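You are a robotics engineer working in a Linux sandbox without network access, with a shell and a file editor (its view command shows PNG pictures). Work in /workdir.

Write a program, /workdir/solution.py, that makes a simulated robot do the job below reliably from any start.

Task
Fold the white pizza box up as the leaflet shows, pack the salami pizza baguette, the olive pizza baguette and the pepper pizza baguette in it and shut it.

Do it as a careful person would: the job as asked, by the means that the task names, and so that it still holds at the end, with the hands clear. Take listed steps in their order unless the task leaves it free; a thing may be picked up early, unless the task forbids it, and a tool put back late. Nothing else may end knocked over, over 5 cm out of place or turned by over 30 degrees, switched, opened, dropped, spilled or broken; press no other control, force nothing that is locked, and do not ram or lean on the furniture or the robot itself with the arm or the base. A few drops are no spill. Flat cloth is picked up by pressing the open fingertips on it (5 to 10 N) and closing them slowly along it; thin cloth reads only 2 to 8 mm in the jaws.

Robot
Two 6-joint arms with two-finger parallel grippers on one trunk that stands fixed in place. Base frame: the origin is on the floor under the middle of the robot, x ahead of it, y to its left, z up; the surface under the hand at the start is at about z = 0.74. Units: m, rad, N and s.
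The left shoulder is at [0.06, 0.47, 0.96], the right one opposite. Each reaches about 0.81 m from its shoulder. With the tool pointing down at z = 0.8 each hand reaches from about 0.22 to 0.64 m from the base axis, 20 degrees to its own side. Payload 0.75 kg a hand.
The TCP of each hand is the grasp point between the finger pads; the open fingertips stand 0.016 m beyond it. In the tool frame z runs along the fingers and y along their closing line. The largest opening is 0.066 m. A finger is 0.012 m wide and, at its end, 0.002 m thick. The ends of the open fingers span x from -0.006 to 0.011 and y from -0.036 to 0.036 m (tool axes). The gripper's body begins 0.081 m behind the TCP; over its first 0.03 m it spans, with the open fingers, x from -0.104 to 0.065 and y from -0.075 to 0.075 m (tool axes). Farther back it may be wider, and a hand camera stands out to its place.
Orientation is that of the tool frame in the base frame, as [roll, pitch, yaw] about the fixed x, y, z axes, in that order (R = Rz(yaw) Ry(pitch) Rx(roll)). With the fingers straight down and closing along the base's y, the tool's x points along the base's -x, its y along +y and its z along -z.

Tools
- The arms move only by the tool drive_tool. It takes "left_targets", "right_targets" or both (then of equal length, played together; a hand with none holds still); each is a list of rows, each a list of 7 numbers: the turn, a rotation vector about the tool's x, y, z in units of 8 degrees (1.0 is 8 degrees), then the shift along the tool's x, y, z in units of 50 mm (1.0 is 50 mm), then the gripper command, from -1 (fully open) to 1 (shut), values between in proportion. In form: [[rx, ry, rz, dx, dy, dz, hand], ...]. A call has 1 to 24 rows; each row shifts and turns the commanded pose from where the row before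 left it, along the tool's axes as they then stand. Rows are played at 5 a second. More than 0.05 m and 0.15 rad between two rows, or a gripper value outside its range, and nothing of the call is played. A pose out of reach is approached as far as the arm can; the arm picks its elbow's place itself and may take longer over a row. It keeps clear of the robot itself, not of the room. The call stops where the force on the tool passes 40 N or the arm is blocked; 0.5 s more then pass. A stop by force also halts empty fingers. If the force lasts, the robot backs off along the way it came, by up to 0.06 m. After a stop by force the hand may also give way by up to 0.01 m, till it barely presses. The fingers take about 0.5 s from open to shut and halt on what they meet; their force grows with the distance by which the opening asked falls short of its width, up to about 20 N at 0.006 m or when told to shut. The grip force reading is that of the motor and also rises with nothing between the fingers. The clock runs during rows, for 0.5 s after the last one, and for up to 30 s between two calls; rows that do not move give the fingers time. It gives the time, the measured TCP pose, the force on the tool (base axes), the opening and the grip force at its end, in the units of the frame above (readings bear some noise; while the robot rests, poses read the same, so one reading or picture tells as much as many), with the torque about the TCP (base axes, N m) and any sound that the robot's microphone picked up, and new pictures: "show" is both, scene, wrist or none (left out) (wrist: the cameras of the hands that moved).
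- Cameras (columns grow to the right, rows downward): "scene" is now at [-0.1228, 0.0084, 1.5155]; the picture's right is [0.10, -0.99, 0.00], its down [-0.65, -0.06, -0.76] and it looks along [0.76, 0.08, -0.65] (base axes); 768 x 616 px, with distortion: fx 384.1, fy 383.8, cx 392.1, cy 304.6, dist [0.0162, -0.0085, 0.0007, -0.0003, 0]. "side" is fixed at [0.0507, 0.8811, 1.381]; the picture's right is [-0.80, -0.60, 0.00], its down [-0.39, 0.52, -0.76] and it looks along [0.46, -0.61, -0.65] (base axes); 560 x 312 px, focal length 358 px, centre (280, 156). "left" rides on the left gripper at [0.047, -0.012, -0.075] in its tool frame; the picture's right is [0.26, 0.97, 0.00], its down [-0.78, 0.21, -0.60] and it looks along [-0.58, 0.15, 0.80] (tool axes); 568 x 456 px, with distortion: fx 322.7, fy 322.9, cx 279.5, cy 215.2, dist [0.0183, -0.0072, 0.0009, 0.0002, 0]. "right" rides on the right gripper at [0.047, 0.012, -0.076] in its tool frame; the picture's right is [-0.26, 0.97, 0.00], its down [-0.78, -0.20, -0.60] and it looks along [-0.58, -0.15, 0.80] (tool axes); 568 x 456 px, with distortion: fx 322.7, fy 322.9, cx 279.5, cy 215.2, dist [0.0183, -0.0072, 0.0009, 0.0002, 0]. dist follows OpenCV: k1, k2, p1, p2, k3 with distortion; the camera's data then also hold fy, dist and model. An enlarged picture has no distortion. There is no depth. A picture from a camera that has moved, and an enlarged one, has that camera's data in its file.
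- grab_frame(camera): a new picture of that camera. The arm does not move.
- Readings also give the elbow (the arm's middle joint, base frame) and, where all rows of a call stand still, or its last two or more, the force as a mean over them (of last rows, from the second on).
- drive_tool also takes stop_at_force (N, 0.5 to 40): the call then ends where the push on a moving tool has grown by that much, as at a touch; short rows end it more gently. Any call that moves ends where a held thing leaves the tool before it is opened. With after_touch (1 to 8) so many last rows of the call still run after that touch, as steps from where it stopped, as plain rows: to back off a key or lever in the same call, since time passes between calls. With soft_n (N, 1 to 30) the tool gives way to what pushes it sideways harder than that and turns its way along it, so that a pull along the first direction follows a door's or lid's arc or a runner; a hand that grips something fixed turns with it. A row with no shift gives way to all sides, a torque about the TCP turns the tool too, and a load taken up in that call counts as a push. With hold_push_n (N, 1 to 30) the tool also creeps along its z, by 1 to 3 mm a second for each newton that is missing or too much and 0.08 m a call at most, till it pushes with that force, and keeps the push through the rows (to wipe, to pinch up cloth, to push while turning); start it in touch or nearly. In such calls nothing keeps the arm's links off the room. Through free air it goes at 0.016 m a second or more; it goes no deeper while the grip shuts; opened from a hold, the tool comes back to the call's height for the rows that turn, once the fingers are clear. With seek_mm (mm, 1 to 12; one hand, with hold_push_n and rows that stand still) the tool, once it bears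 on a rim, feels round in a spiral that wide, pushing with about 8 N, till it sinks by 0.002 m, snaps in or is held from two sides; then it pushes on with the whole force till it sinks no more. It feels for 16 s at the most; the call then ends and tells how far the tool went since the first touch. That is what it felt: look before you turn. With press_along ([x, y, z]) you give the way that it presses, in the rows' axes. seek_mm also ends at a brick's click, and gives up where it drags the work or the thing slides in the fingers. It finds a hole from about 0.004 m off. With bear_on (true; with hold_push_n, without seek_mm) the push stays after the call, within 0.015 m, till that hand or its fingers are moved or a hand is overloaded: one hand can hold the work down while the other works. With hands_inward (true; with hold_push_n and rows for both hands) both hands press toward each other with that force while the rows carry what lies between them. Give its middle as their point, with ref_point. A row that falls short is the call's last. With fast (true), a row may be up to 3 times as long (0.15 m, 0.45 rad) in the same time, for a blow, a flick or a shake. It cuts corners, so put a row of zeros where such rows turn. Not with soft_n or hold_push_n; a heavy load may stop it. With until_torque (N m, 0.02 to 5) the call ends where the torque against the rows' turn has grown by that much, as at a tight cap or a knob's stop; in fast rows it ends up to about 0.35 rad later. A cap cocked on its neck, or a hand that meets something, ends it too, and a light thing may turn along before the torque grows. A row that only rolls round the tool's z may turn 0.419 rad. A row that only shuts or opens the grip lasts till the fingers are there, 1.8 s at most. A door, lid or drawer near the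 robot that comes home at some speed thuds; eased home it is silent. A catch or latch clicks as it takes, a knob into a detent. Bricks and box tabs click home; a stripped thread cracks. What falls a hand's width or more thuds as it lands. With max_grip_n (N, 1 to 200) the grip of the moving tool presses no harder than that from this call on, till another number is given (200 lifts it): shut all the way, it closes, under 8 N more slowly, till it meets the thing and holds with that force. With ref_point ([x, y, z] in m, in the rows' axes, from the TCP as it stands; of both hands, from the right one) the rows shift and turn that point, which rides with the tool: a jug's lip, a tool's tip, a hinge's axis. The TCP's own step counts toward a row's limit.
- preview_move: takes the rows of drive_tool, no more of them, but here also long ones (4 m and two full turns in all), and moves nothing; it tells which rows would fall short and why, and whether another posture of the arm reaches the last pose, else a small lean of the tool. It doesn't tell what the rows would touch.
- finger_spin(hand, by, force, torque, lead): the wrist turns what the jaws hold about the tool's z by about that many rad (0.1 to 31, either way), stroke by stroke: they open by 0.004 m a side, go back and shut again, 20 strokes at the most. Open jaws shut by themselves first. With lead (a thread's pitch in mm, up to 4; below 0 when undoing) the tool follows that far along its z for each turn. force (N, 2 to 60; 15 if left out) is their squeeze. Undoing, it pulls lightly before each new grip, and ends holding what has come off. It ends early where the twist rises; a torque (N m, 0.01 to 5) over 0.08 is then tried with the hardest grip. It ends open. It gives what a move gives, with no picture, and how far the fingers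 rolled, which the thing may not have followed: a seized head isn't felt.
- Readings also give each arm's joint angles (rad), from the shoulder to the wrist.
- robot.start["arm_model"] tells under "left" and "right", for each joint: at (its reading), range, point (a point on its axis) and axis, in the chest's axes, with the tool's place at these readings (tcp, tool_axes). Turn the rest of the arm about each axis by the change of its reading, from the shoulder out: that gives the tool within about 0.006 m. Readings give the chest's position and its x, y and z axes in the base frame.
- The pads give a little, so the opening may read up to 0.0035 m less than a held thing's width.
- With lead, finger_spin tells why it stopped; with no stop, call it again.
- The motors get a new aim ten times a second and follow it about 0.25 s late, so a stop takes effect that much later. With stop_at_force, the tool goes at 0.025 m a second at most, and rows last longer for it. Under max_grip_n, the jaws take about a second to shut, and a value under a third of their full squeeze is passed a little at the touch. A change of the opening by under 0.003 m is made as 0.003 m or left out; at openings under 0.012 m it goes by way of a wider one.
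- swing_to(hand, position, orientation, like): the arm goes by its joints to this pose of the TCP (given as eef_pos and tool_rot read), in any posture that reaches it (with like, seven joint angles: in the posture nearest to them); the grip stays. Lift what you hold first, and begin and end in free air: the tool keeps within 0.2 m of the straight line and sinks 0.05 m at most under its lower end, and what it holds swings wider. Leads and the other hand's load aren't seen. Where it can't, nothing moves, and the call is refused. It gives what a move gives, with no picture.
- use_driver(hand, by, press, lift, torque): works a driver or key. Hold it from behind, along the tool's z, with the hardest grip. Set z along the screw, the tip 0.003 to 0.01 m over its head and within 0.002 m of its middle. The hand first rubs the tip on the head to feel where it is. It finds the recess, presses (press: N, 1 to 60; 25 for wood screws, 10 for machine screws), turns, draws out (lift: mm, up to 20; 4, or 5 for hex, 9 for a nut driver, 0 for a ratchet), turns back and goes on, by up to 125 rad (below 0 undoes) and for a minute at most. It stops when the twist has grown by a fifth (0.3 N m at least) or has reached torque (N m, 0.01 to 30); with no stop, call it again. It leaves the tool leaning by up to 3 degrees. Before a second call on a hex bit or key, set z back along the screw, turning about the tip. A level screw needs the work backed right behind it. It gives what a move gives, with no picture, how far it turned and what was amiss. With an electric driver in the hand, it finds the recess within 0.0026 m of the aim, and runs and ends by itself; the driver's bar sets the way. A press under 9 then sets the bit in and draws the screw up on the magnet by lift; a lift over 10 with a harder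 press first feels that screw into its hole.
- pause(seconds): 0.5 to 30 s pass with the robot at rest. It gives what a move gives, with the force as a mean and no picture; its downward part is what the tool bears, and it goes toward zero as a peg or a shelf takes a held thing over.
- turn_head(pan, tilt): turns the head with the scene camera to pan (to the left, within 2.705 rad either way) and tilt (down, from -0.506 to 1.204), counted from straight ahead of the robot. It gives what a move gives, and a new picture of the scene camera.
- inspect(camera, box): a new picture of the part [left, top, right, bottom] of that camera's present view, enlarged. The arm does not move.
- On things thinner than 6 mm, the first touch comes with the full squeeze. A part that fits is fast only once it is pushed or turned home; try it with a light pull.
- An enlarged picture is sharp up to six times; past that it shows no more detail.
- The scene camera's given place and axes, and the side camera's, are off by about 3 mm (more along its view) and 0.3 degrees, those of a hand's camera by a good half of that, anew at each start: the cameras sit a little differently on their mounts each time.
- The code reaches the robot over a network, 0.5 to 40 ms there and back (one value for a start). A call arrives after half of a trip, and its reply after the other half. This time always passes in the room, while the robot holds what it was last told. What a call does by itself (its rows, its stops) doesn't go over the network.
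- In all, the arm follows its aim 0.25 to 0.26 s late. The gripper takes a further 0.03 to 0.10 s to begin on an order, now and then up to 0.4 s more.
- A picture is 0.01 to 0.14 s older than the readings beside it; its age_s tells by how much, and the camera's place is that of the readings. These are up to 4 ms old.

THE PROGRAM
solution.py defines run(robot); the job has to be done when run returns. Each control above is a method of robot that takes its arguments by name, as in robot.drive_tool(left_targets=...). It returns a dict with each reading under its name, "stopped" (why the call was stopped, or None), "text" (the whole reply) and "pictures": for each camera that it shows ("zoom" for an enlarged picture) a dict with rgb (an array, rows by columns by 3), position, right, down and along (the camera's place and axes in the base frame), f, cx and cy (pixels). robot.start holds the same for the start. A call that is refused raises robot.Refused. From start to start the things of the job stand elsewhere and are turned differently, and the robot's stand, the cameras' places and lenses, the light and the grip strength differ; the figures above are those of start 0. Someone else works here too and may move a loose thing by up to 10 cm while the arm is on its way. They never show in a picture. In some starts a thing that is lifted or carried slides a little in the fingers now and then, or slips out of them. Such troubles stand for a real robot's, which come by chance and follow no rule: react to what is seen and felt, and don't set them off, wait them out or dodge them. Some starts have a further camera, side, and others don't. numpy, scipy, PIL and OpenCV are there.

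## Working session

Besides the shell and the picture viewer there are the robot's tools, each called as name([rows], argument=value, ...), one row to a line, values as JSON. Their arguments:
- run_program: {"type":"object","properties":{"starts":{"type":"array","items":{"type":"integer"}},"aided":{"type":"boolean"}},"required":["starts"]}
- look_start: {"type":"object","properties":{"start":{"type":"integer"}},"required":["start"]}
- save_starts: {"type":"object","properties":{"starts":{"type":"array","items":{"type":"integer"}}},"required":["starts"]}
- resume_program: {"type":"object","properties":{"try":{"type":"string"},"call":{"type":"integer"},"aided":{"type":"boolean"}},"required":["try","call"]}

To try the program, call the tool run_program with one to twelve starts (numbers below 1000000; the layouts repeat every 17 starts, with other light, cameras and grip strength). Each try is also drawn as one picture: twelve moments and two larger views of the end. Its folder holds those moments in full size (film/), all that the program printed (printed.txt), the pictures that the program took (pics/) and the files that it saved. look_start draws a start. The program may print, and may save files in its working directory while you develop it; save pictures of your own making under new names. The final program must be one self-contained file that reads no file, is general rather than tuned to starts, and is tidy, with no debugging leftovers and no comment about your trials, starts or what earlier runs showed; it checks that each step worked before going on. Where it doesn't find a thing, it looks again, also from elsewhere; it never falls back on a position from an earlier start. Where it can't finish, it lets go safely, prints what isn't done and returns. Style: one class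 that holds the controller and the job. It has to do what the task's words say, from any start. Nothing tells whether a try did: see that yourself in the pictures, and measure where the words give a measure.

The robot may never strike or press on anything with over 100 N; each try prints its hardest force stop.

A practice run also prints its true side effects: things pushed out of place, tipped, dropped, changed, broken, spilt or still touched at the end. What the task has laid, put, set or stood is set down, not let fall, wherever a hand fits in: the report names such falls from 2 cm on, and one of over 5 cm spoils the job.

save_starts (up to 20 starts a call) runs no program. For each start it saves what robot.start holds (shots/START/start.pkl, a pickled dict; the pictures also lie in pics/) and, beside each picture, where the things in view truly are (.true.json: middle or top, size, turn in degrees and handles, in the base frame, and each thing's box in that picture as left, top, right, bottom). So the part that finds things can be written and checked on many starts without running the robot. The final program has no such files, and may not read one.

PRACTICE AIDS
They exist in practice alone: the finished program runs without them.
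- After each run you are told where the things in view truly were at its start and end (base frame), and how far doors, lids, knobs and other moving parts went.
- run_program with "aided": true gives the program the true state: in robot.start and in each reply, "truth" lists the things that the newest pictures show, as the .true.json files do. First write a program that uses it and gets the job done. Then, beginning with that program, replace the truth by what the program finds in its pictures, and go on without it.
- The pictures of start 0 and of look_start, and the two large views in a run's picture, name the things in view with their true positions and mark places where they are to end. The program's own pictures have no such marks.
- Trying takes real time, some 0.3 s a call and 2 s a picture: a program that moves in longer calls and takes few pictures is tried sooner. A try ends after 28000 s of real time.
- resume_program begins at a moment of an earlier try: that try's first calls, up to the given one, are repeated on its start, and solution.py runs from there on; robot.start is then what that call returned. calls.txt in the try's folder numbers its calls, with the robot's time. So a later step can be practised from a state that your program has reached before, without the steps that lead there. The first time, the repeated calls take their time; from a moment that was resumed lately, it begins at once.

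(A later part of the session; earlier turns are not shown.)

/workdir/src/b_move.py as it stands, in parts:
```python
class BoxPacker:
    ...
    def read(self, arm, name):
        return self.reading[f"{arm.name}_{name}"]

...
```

View /tmp/m.png

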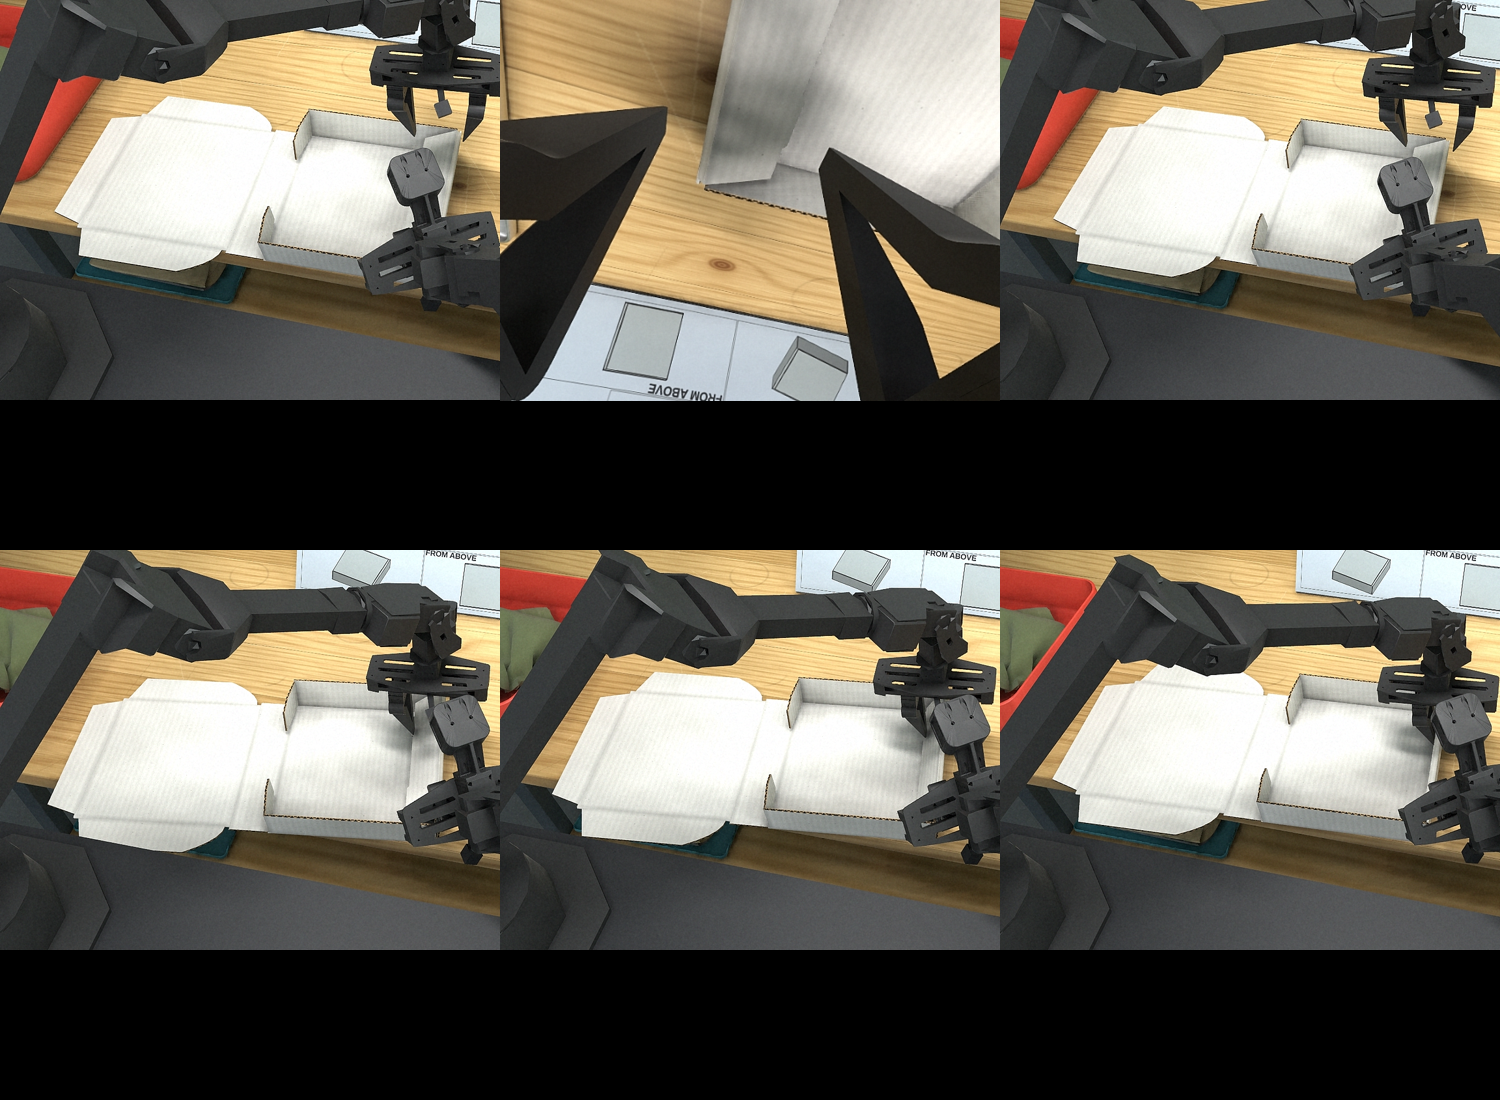

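```bash
cd /workdir && cat > /tmp/fr.py <<'E'
import re,glob,sys
for d in sorted(sum([glob.glob('/workdir/runs/'+a+'_start*') for a in sys.argv[1:]],[])):
    L=open(d+'/log.txt').read().split('\n')
    i=next((k for k,l in enumerate(L) if l.strip().endswith('raise_front')),None)
    if i is None: continue
    j=next((k for k in range(i,len(L)) if 'approach left [45' in L[k] or 'approach left [ 45' in L[k]),None)
    if j is None: continue
    R=[re.sub(r'\s+',' ',re.search(r'at (\[.*?\]) off (\[.*?\]).*F (\[.*?\])',l).expand(r'\1\2\3')).replace('[ ','[') for l in L[i:j] if re.search(r'\. r \d+ at',l)][-3:]
    R=[re.sub(r'\.\d?','',x) for x in R]
    lk=next(l for l in L[j:] if 'LOOK' in l);pre=[l for l in L[:i] if 'LOOK' in l][-1]
    t=lambda l,h:(re.search(h+r' \S+/(\S+)',l) or [0,'-'])[1].strip('!')
    e=re.search(r'err (\[.*?\])',lk)[1]
    k=next((k for k in range(j,len(L)) if '== 6' in L[k] or 'MISS' in L[k]),len(L));rocks=sum(bool(re.search(r'\. l [45] at.*/0 F',l)) for l in L[j:k]);cl=any('click' in l for l in L[j:k])
    print(d[-11:-8],d[-2:],' '.join(R),'| pre',(re.search(r'NS (\d+)',pre) or '--')[1],(re.search(r'FS (\d+)',pre) or '--')[1],(re.search(r'NF (\d+)',pre) or '--')[1],(re.search(r'FF (\d+)',pre) or '--')[1],'|',*[t(lk,h) for h in('NS','FS','FW','WT','IW')],e,'rocks',rocks,'click' if cl else '')
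E
python3 /tmp/fr.py 06[3-8]
```

```text
063 10 [-73 -203 6][1 -2 -1][-6 -14 3] [-74 -207 91][2 -0 -2][5 10 -5] [-71 -67 54][3 4 14][2 4 8] | pre 77 87 90 91 | 90 92 87 97 12 [-1.6  2.9] rocks 5 click
063 12 [-72 -204 9 ][2 -3 1 ][-5 -9 5] [-91 -120 96 ][3 -1 2][-5 -9 2] [-69 -68 54][5 3 13][0 1 10] | pre 85 75 87 92 | 89 92 90 89 13 [-3.7  1.1] rocks 0 Traceback (most recent call last):
  File "/tmp/fr.py", line 3, in <module>
    L=open(d+'/log.txt').read().split('\n')
      ~~~~^^^^^^^^^^^^^^
FileNotFoundError: [Errno 2] No such file or directory: '/workdir/runs/064_start2/log.txt'
```

```bash
cd /workdir; ls; cat dev.json; cat mk.sh; wc -l src/*.py job.py wrap.py; cat exp1.py | head -80
```

```text
__pycache__
body.py
boxm.py
cal1.py
core.py
dev.json
dev.py
dev_solution.py
dry.py
dry2.py
dry2_ctx11.py
ev.py
exp1.py
exp_near.py
ff.sh
fit061.pkl
fl.sh
geo0.py
id1.py
id2.py
id3.py
id4.py
id5.py
id6.py
id7.py
job.py
kin.py
lagfit.py
last.sh
lay.py
lg.py
m1.png
m2.png
mk.sh
montage.py
old_collect.py
ortho.py
pics
rep.py
runs
shots
sol_chain.py
sol_front.py
sol_main.py
solution.py
src
src_ctx10
src_ctx11
src_ctx13
start0
wrap.py
wrap_ctx11.py
{"until":5,"oracle":false,"misses":0,"film":["tuck_front"],"exp":"exp1.py"}
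#!/bin/bash
cd /workdir; cat src/a_head.py src/b_move.py src/c_see.py src/d_fold.py src/e_pack.py > job.py; python3 -m pyflakes job.py 2>/dev/null; python3 -c "import job"
   294 src/a_head.py
   304 src/b_move.py
   342 src/c_see.py
   387 src/d_fold.py
   289 src/e_pack.py
  1616 job.py
   131 wrap.py
  3363 total
def tuck_front(self):
    (left, right), x = self.arms, 0.045
    pitch = next((pitch for pitch in range(0, 30, 3) if self.reaches(left, vec(x, -0.108, 0.01), Rx(3) @ Ry(-pitch) @ DOWN)), 30)
    def pose(fold, lift=0.0, gap=0.004):
        point = self.on_panel("inner wall", vec(x, -0.2036, -0.0025), front_angles(90, fold))[0]
        return by_finger(1, point + (0, 0, lift), Rx(-3) @ Ry(-pitch) @ DOWN, point[1] + 0.108 + gap)
    self.approach(left, pose(105, 0.025, 0.011), pose(105, 0.06, 0.011))
    self.follow(left, [pose(105, 0, 0.011)] + [pose(fold) for fold in (110, 114, 118)], stride=0.008)
    slant = self.hand(right)[1]
    self.follow(right, [(vec(-0.085, -0.125, 0.085), slant, 0.006)])
    self.heard = ""
    self.follow(left, [pose(fold, -0.003) for fold in steps(118, 136, 5)], may_stop=True)
    self.follow(left, [pose(fold, -0.004, 0.002) for fold in (*steps(136, 160, 5), 160, 160)], may_stop=True)
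    for f in (165,170,175,180):
        self.follow(left, [(*pose(f, 0, 0)[:2], 0.0)]*3, may_stop=True,max_grip_n=5)
    for g in (5,8,12,200,5,3):
        self.log('grip',g);self.set_jaws(left,[0]*8,max_grip_n=g,may_stop=True)
    for g in (4,8):
      for roll in (-10, 3)*2:
        self.log('roll',roll,g)
        tool = Rx(roll) @ Ry(-pitch) @ DOWN
        point = by_finger(-1, vec(x, -0.108, 0.013), tool, self.width(left))[0]
        self.follow(left, [(point, tool, 0.0)] * 3, stride=0.002, may_stop=True,max_grip_n=g)
    for w in (0.013,0.016,0.02,0):
        self.log('open',w);self.set_jaws(left,[w]*6,max_grip_n=200,may_stop=True)
    raise SystemExit
Dev.tuck_front=tuck_front
```

```bash
cd /workdir; cat src/d_fold.py
```

```text
    # ---- Holding and bending card ----

    def on_panel(self, panel, spot, angles=None):
        """Where a spot (x, y, z) of the flat drawing is at these hinge angles, and the panel's turn."""
        turn, shift = panel_frames({**self.angles(), **(angles or {})})[panel]
        return shift + turn @ spot, turn

    def grip_on(self, panel, spot, way, angles=None, flipped=True):
        """The pose that pinches a panel. Spot and the fingers' heading are those of the flat drawing."""
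        point, turn = self.on_panel(panel, vec(*spot, 0), angles)
        return point, turn @ Rz(way) @ LEVEL @ Rz(180 * flipped), 0.0

    def take(self, arm, pose, opening=0.034):
        self.approach(arm, (*pose[:2], opening))
        self.pinch(arm)

    def crease(self, arm, pose, start, peak, rest, seconds):
        """Bend a pinched panel far past its place, let the crease set, and ease it back."""
        self.follow(arm, [pose(angle) for angle in steps(start, peak, 4)])
        self.wait(seconds)
        self.check_pinch(arm)
        self.follow(arm, [pose(angle) for angle in steps(peak, rest, 4)])

    def stands_at(self, place, slack):
        return np.hypot(*(self.state[BOX[:2]] - place)) < slack and abs(self.state[BOX[3]]) < 5 * slack

    def folding_place(self, least=0.402, inset=0.08):
        """A place at the table's edge that both arms reach, with room for the flat blank."""
        return max(least, self.edge + inset), np.clip(0.2, self.free[0] + 0.23, self.free[1] - 0.41)

    # ---- Leaflet, step 2: the side walls ----

    def wall_spot(self):
        """Where along a side wall the left hand works, so that its wrist stays well bent."""
        return np.clip(0.25 - self.state[BOX[1]], -0.075, 0.06)

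    def way_to_edge(self):
        """How far the blank has to slide for its near wall to overhang the table's edge."""
        x, y = self.folding_place(0.426, 0.133)
        return vec(x - 0.1065 - self.to_room((-0.1065, self.wall_spot(), 0))[0], y - self.state[BOX[1]], 0)

    def drag_blank(self):
        arm, point = self.left, vec(-0.02, 0.085, 0.011)
        self.approach(arm, (point, self.facing(arm, point, 0), 0.06))
        way = self.way_to_edge()
        self.drag(arm, way, 8)
        self.state[BOX[:3]] += way
        self.clear_view(arm, {})

    def tip_blank(self):
        """The left hand pins the far wall down while the right one tips the blank up about it."""
        self.restore_blank()
        wall, hinge = self.angle("near side") + 3, vec(0.1065, 0, CARD / 2)

        def pose(rise):
            for way in range(52, 53 + int(rise / 2)):
                angles = {"near side": wall - 0.7 * rise}
                point, tool, _ = self.grip_on("near side", (-0.1245, -0.128), way, angles)
                point, tool = hinge + Ry(rise) @ (point - hinge), Ry(rise) @ tool
                if self.reaches(self.right, point, tool):
                    break
            return point, tool, 0.0

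        self.take(self.right, pose(0), 0.04)
        self.approach(self.left, (vec(0.118, 0.04, 0.011), DOWN, 0.0))
        self.press_down(self.left, 12, bear_on=True)
        self.follow(self.right, [pose(rise) for rise in np.r_[steps(0, 52, 2.5), steps(52, 27, 2.5)]])
        self.regain(self.left)
        self.shift(self.left, (0.02, 0, 0.06))
        self.follow(self.right, [pose(rise) for rise in steps(27, 0, 2.5)])
        self.let_go(self.right)
        self.park(self.right)
        self.clear_view(self.left, {"far side": 16, "near side": 82})

    def at_foot(self, side, y, lean, width, opening, lift=0.0):
        """One fingertip on the bottom at a wall's foot, the other one this far beyond it."""
        sense = SIDES[side]
        tool = Ry(-sense * lean) @ JAWS_X
        return (*by_finger(-sense, vec(sense * 0.1, y, 0.008 + lift), tool, width)[:2], opening)

    def raise_side(self, side):
        """With one finger pressed on the bottom, the other draws a wall's edge in.

        A low wall is wedged in the jaws and rolled up with the hand; it springs back by half.
        A steeper one stands up between them and can be creased.
        """
        arm, wall = self.left, f"{side} side"
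        if side == "far":
            self.restore_blank()
            self.attempt("lift the far wall off the table", lambda: self.angle(wall) > 9, self.tip_blank)
        elif self.angle(wall) < 24 or self.way_to_edge()[0] > 0.01:
            self.attempt("bring the blank to the table's edge",
                         lambda: (np.abs(self.way_to_edge()) < (0.007, 0.02, 1)).all(), self.drag_blank)
        y, low = self.wall_spot(), self.angle(wall) < 24
        lean, force, grip = (ROLL[side][0], 6, 8) if low else (0, 10, 200)
        span = 0.004 + WALL * cosd(self.angle(wall) - lean) if low else 0.015
        pose = partial(self.at_foot, side, y, lean)
        self.approach(arm, pose(0.06, 0.06), pose(0.06, 0.06, 0.065))
        self.press_down(arm, force)
        squeeze = [pose(max(opening, span), opening) for opening in steps(0.06, max(span - 0.008, 0.013), 0.004)]
        self.follow(arm, squeeze + squeeze[-1:] * 2, hold_push_n=force, max_grip_n=grip, may_stop=True)
        if self.width(arm) > 0.022:
            self.roll_wall(side, y, lean)
        else:
            self.crease_wall(side, y)

    def roll_wall(self, side, y, first):
        arm, wall, last = self.left, f"{side} side", ROLL[side][1]
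        pose, width = partial(self.at_foot, side, y), self.width(arm)
        self.follow(arm, [pose(lean, width, arm.opening) for lean in steps(first, last, 2.4)],
                    hold_push_n=6, may_stop=True)
        self.set_jaws(arm, [arm.opening] * 10, hold_push_n=6, bear_on=True, may_stop=True)
        self.wait(20)
        self.follow(arm, [pose(last - 17, width, OPEN, 0.01)], max_grip_n=200)
        self.regain(arm)
        self.follow(arm, [pose(0, width, OPEN, 0.06)])
        self.clear_view(arm, {wall: 0.58 * (self.angle(wall) + last - first)})

    def crease_wall(self, side, y):
        """Bend a wall till it stays up, then take it nearer its edge so that the hand clears the bottom."""
        arm, wall, sense = self.left, f"{side} side", SIDES[side]

        def bent(angle, out=0.134):
            pose = self.grip_on(wall, (sense * out, y), 90 + 90 * sense, {wall: angle}, sense > 0)
            return moved(pose, (0, 0, 0.002))

        self.regain(arm)
        self.follow(arm, [bent(90, 0.113)] * 4, may_stop=True)
        self.check_pinch(arm)
        self.crease(arm, partial(bent, out=0.113), 90, 130, 80, 10)
        self.set_jaws(arm, [0.024] * 3)
        self.follow(arm, [(*bent(80)[:2], 0.024)], stride=0.007)
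        self.pinch(arm)
        if not self.stands_at(self.folding_place(), 0.01):
            self.carry(self.folding_place(), [arm], [bent(80)])
        self.crease(arm, bent, 80, 144, 86, 40)
        self.let_go(arm)
        self.clear_view(arm, {wall: 84})

    # ---- Step 3: the ears ----

    def near_wall_grip(self, angle):
        return self.grip_on("near side", (-0.132, 0.035), -20, {"near side": angle})

    def restore_blank(self):
        """Bring the half-folded blank back to where it is worked on, if it has strayed."""
        if not self.stands_at(self.folding_place(), 0.025):
            pose = self.near_wall_grip(self.angle("near side") + 1)
            self.take(self.left, pose)
            self.carry(self.folding_place(), [self.left], [pose])
            self.let_go(self.left)
            self.clear_view(self.left, {})

    def fold_back_ear(self, side):
        ear, wall, sense = f"{side} back ear", f"{side} side", SIDES[side]

        def pose(angle):
            return self.grip_on(ear, (sense * 0.1335, 0.149), 90 + 90 * sense, {ear: angle, wall: 85})

        self.take(self.left, pose(self.angle(ear)), 0.03)
        self.crease(self.left, pose, self.angle(ear), 150, 84, 20)
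        self.let_go(self.left, 0.024)
        self.clear_view(self.left, {ear: 82, wall: 84})

    def fold_front_ear(self, side):
        """Sweep an ear in with the shut fingers, as the wrist can't turn that far here."""
        arm, ear, sense = self.left, f"{side} front ear", SIDES[side]

        def pose(angle, lift=0.0, off=0.009):
            point = self.on_panel(ear, vec(sense * 0.156, -0.1433, -off), {ear: angle})[0]
            point[2] = 0.05 + lift
            farthest = point + 0.02 * unit(point - self.to_box(SHOULDER[arm.name]))
            tool = self.leaning(arm, farthest, Rx(-27) @ JAWS_X_FLIPPED)
            return point + 0.02 * tool[:, 2], tool, 0.0

        start = self.angle(ear)
        self.approach(arm, pose(start, 0, 0.018), pose(start, 0.05, 0.018))
        self.follow(arm, [pose(angle) for angle in steps(start, 133, 9)])
        self.wait(20)
        self.follow(arm, [pose(angle) for angle in steps(133, 60, 10)] + [pose(60, 0.05)])
        self.clear_view(arm, {ear: 88, f"{side} side": 84})

    def open_ears(self):
        return [(side, end) for end in ("back", "front") for side in SIDES
                if self.angle(f"{side} {end} ear") < 72]

    def fold_ears(self):
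        self.restore_blank()
        point = vec(0, -0.19, 0.011)
        pose = point, self.facing(self.right, point, 36), 0.04
        self.approach(self.right, pose, moved(pose, (0, 0, 0.06)))
        self.press_down(self.right, 8, bear_on=True)
        for side, end in self.open_ears():
            (self.fold_back_ear if end == "back" else self.fold_front_ear)(side)
        self.lift_off(self.right)
        self.clear_view(self.right, {})

    # ---- Steps 4 to 6: the front wall ----

    def front_fold(self):
        return self.angle("wall top") + self.angle("inner wall")

    def raise_front(self):
        """The left hand holds the near wall while the right one's fingers roll the front up and over."""
        left, right = self.arms
        rise, fold = self.angle("front wall"), self.front_fold()
        curled = rise + fold > 140

        def pushing(rise, fold, out=0.04 if curled else 0.092, off=0.005):
            panel = "front wall" if curled else "inner wall"
            point = self.on_panel(panel, vec(-0.07, -0.1065 - out, -off), front_angles(rise, fold))[0]
            point[2] = max(point[2], 0.008)
            return point, self.facing(right, point, 38), 0.0

        if rise < 20:
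            self.restore_blank()
        y = self.folding_place()[1]
        place = self.folding_place(0.375 + np.clip(y - 0.1, 0, 0.027))[0], np.clip(0.19, y - 0.09, y)
        held = self.near_wall_grip(self.angle("near side") + 1)
        self.take(left, held, 0.03)
        if rise < 20:
            beside = moved(pushing(0, 0, 0.095), (0, -0.032, 0.008))
            self.approach(right, moved(beside, (0, 0, 0.018)), moved(beside, (0, 0, 0.06)))
            self.shift(left, (0.009, 0, 0.06), stride=0.01)
            self.follow(right, [beside, pushing(0, 0, 0.095)], stride=0.008)
        else:
            self.carry(place, [left], [held])
            self.approach(right, pushing(rise, fold, off=0.018))
        held = moved(self.near_wall_grip(92), (0, 0, -0.002))
        self.follow(left, [held], stride=0.01)
        rises = steps(max(rise, 5), 90, 4)
        self.carry(place, self.arms, [held, [pushing(angle, fold) for angle in rises]], 1 - cosd(rises))
        if not curled:
            self.follow(right, [pushing(90, angle, 0.083) for angle in (fold, *steps(fold, 120, 8))])
        point = self.hand(right)[0]
        away = heading(point - self.to_box(SHOULDER["right"]))
        self.follow(right, [(point, self.leaning(right, point, Rz(away + turn) @ Ry(-lean) @ DOWN), 0.0)
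                            for turn, lean in ((0, 25), (-30, 45))])
        self.let_go(left, 0.03, 0.07)
        squared = {f"{side} {part}": 90 for side in SIDES for part in ("side", "front ear")}
        self.expect({**front_angles(87, 115), **squared})
        self.unseen -= set(FRONT[1:])
        self.clear_view(left, {})
        if self.angle("front wall") < 75:
            raise RuntimeError("the front wall has fallen back")

    def lock_front(self):
        self.raise_front()
        self.tuck_front()

    def tuck_front(self):
        """The left hand straddles the front, squeezes the inner wall down and rocks it while the
        right one presses on top, till the tabs click."""
        (left, right), x = self.arms, 0.045
        pitch = next((pitch for pitch in range(0, 30, 3)
                      if self.reaches(left, vec(x, -0.108, 0.01), Rx(3) @ Ry(-pitch) @ DOWN)), 30)

        def pose(fold, lift=0.0, gap=0.004):
            point = self.on_panel("inner wall", vec(x, -0.2036, -0.0025), front_angles(90, fold))[0]
            return by_finger(1, point + (0, 0, lift), Rx(-3) @ Ry(-pitch) @ DOWN, point[1] + 0.108 + gap)

        self.approach(left, pose(105, 0.025, 0.011), pose(105, 0.06, 0.011))
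        self.follow(left, [pose(105, 0, 0.011)] + [pose(fold) for fold in (110, 114, 118)], stride=0.008)
        slant = self.hand(right)[1]
        self.follow(right, [(vec(-0.085, -0.125, 0.085), slant, 0.006)])
        self.heard = ""
        self.follow(left, [pose(fold, -0.003) for fold in steps(118, 136, 5)], may_stop=True)
        self.check_place(left, 0.018, "the fingers have landed on the front wall")
        self.follow(left, [pose(fold, -0.004, 0.002) for fold in (*steps(136, 160, 5), 160, 160)]
                    + [(*pose(fold, 0, 0)[:2], 0.0) for fold in (165, 170, 175, 180, 180, 180)]
                    + [(*pose(180, lift, 0)[:2], 0.0) for lift in (0.002, 0.004, 0.006, 0.008, 0.008)],
                    may_stop=True)
        top = vec(-0.07, self.hand(left, self.joints(left))[0][1], 0.061) - 0.006 * slant[:, 0]
        self.arrive(right, (top, slant, 0.006))
        self.shift(right, (0, 0, -0.028), stride=0.005, may_stop=True)
        for number, roll in enumerate((-10, 3) * 6):
            tool = Rx(roll) @ Ry(-pitch) @ DOWN
            point = by_finger(-1, vec(x, -0.108, 0.013), tool, self.width(left))[0]
            self.follow(left, [(point, tool, 0.0)] * 3, stride=0.002, may_stop=True)
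            if roll > 0 and self.heard.count("click") >= 2:
                break
        self.shift(right, (0, 0, 0.06), stride=0.012)
        self.expect(front_angles(90, 180) if "click" in self.heard else front_angles(50, 115))
        self.park(right)
        self.let_go(left, 0.04, 0.07)
        self.clear_view(left, {})

    def front_is_locked(self):
        return self.angle("front wall") > 82 and self.front_fold() > 150

    # ---- Steps 7 and 8: the lid, its wings and its flap ----

    def hold_box(self, place, slack=0.012):
        """Pinch the near wall with the right hand, bring the box to a place and hold it down."""
        arm = self.right
        if not self.holds(arm):
            self.take(arm, self.grip_on("near side", (-0.133, -0.045), 47, {"near side": 90}), 0.03)
            self.shift(arm, HOLD_DOWN)
        self.look()
        if not self.stands_at(place, slack):
            self.shift(arm, -HOLD_DOWN)
            self.carry(place, [arm], [self.hand(arm)])
            self.shift(arm, HOLD_DOWN)
            self.look()

    def release_box(self):
        if self.holds(self.right):
            self.let_go(self.right, back=0.075)
            self.clear_view(self.right, {})

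    def lid_place(self):
        return max(0.41, self.edge + 0.09), np.clip(0.17, self.free[0] + 0.125, self.free[1] - 0.33)

    def flap_grip(self, x, back, lid, flap):
        return self.grip_on("flap", (x, 0.3755), -68, {"back wall": back, "lid": lid, "flap": flap})

    def raise_lid(self):
        """Slip a finger under the flap while the blank is rolled, pinch it and draw the lid up."""
        left, right = self.arms
        x, start = -0.04, self.angle("back wall")

        def under(rise, opening=0.045):
            edge = self.on_panel("flap", vec(x, 0.3995, 0), {"back wall": 0.55 * rise, "lid": 0.45 * rise, "flap": 0})
            tool = Rx(-45 - rise / 3) @ Ry(-22) @ DOWN
            return (*by_finger(1, edge[0], tool, max(opening, CARD), 0.022)[:2], opening)

        if start + self.angle("lid") < 12:
            place = self.lid_place()
            self.hold_box((place[0], np.clip(self.free[1] - 0.6, self.free[0] + 0.125, place[1])))
            beside, beneath = (by_finger(1, vec(x, *at), under(0)[1], 0.045) for at in ((0.41, 0.015), (0.381, 0.006)))
            self.approach(left, moved(beside, (0, 0.008, 0.025)), moved(beside, (0, -0.01, 0.08)))
            held, pivot = self.hand(right), vec(0.13, 0, 0)
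            rolled = [(pivot + Ry(roll) @ (held[0] - HOLD_DOWN - pivot), Ry(roll) @ held[1], 0.0)
                      for roll in range(0, 16, 3)]
            self.follow(right, rolled[1:])
            self.follow(left, [beside, beneath], stride=0.008)
            self.follow(right, rolled[-2::-1] + [held])
            self.follow(left, [under(rise) for rise in steps(3, 30, 3)]
                        + [under(30, opening) for opening in (0.037, 0.029, 0.021, 0.013, 0, 0, 0)])
            self.check_pinch(left)
            start = 16.5
        else:
            self.hold_box(self.lid_place())
            self.take(left, self.flap_grip(x, start, self.angle("lid"), self.angle("flap")), 0.04)
        backs = steps(start, 90, 2.5)
        poses = [self.flap_grip(x, back, 13.5 + back / 8, 0) for back in backs]
        self.carry(self.lid_place(), self.arms, [poses, self.hand(right)], steps(0, 1, 1 / len(backs)))
        self.follow(left, [self.flap_grip(x, 90, lid, 0) for lid in (27, 30, 33)])
        self.wait(20)
        self.check_pinch(left)
        self.follow(left, [self.flap_grip(x, back, 0.4 * back, 0) for back in steps(85, 50, 5)])
        self.let_go(left, 0.04, 0.05)
        self.clear_view(left, {"back wall": 42, "lid": 20, "flap": 0})

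    def lid_slope(self):
        return self.angle("back wall") + self.angle("lid")

    def hold_open_box(self):
        self.attempt("raise the lid", lambda: self.lid_slope() > 45, self.raise_lid)
        self.hold_box(self.lid_place())

    def fold_wing(self, side):
        wing, sense = f"{side} wing", SIDES[side]
        self.hold_open_box()

        def pose(angle):
            slant = 28 if side == "near" else np.clip(angle / 4, 0, 28)
            return self.grip_on(wing, (sense * 0.1255, 0.3215), -90 - sense * slant, {wing: angle})

        self.take(self.left, pose(self.angle(wing)), 0.04)
        self.crease(self.left, pose, self.angle(wing), 151, 95, 50)
        self.let_go(self.left, 0.024, 0.075)
        self.clear_view(self.left, {wing: 84, **{name: self.angle(name) for name in ("back wall", "lid", "flap")}})

    def fold_flap(self):
        self.hold_open_box()
        back, lid, start = map(self.angle, ("back wall", "lid", "flap"))

        def pose(angle):
            share = np.clip((angle - start) / 50, 0, 1)
            return self.flap_grip(0.02, back + (42 - back) * share, lid + (13 - lid) * share, angle)

        self.take(self.left, pose(start), 0.04)
        self.crease(self.left, pose, start, 145, 95, 40)
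        self.let_go(self.left, 0.03, 0.05)
        self.clear_view(self.left, {"back wall": 42, "lid": 16, "flap": 83})
```

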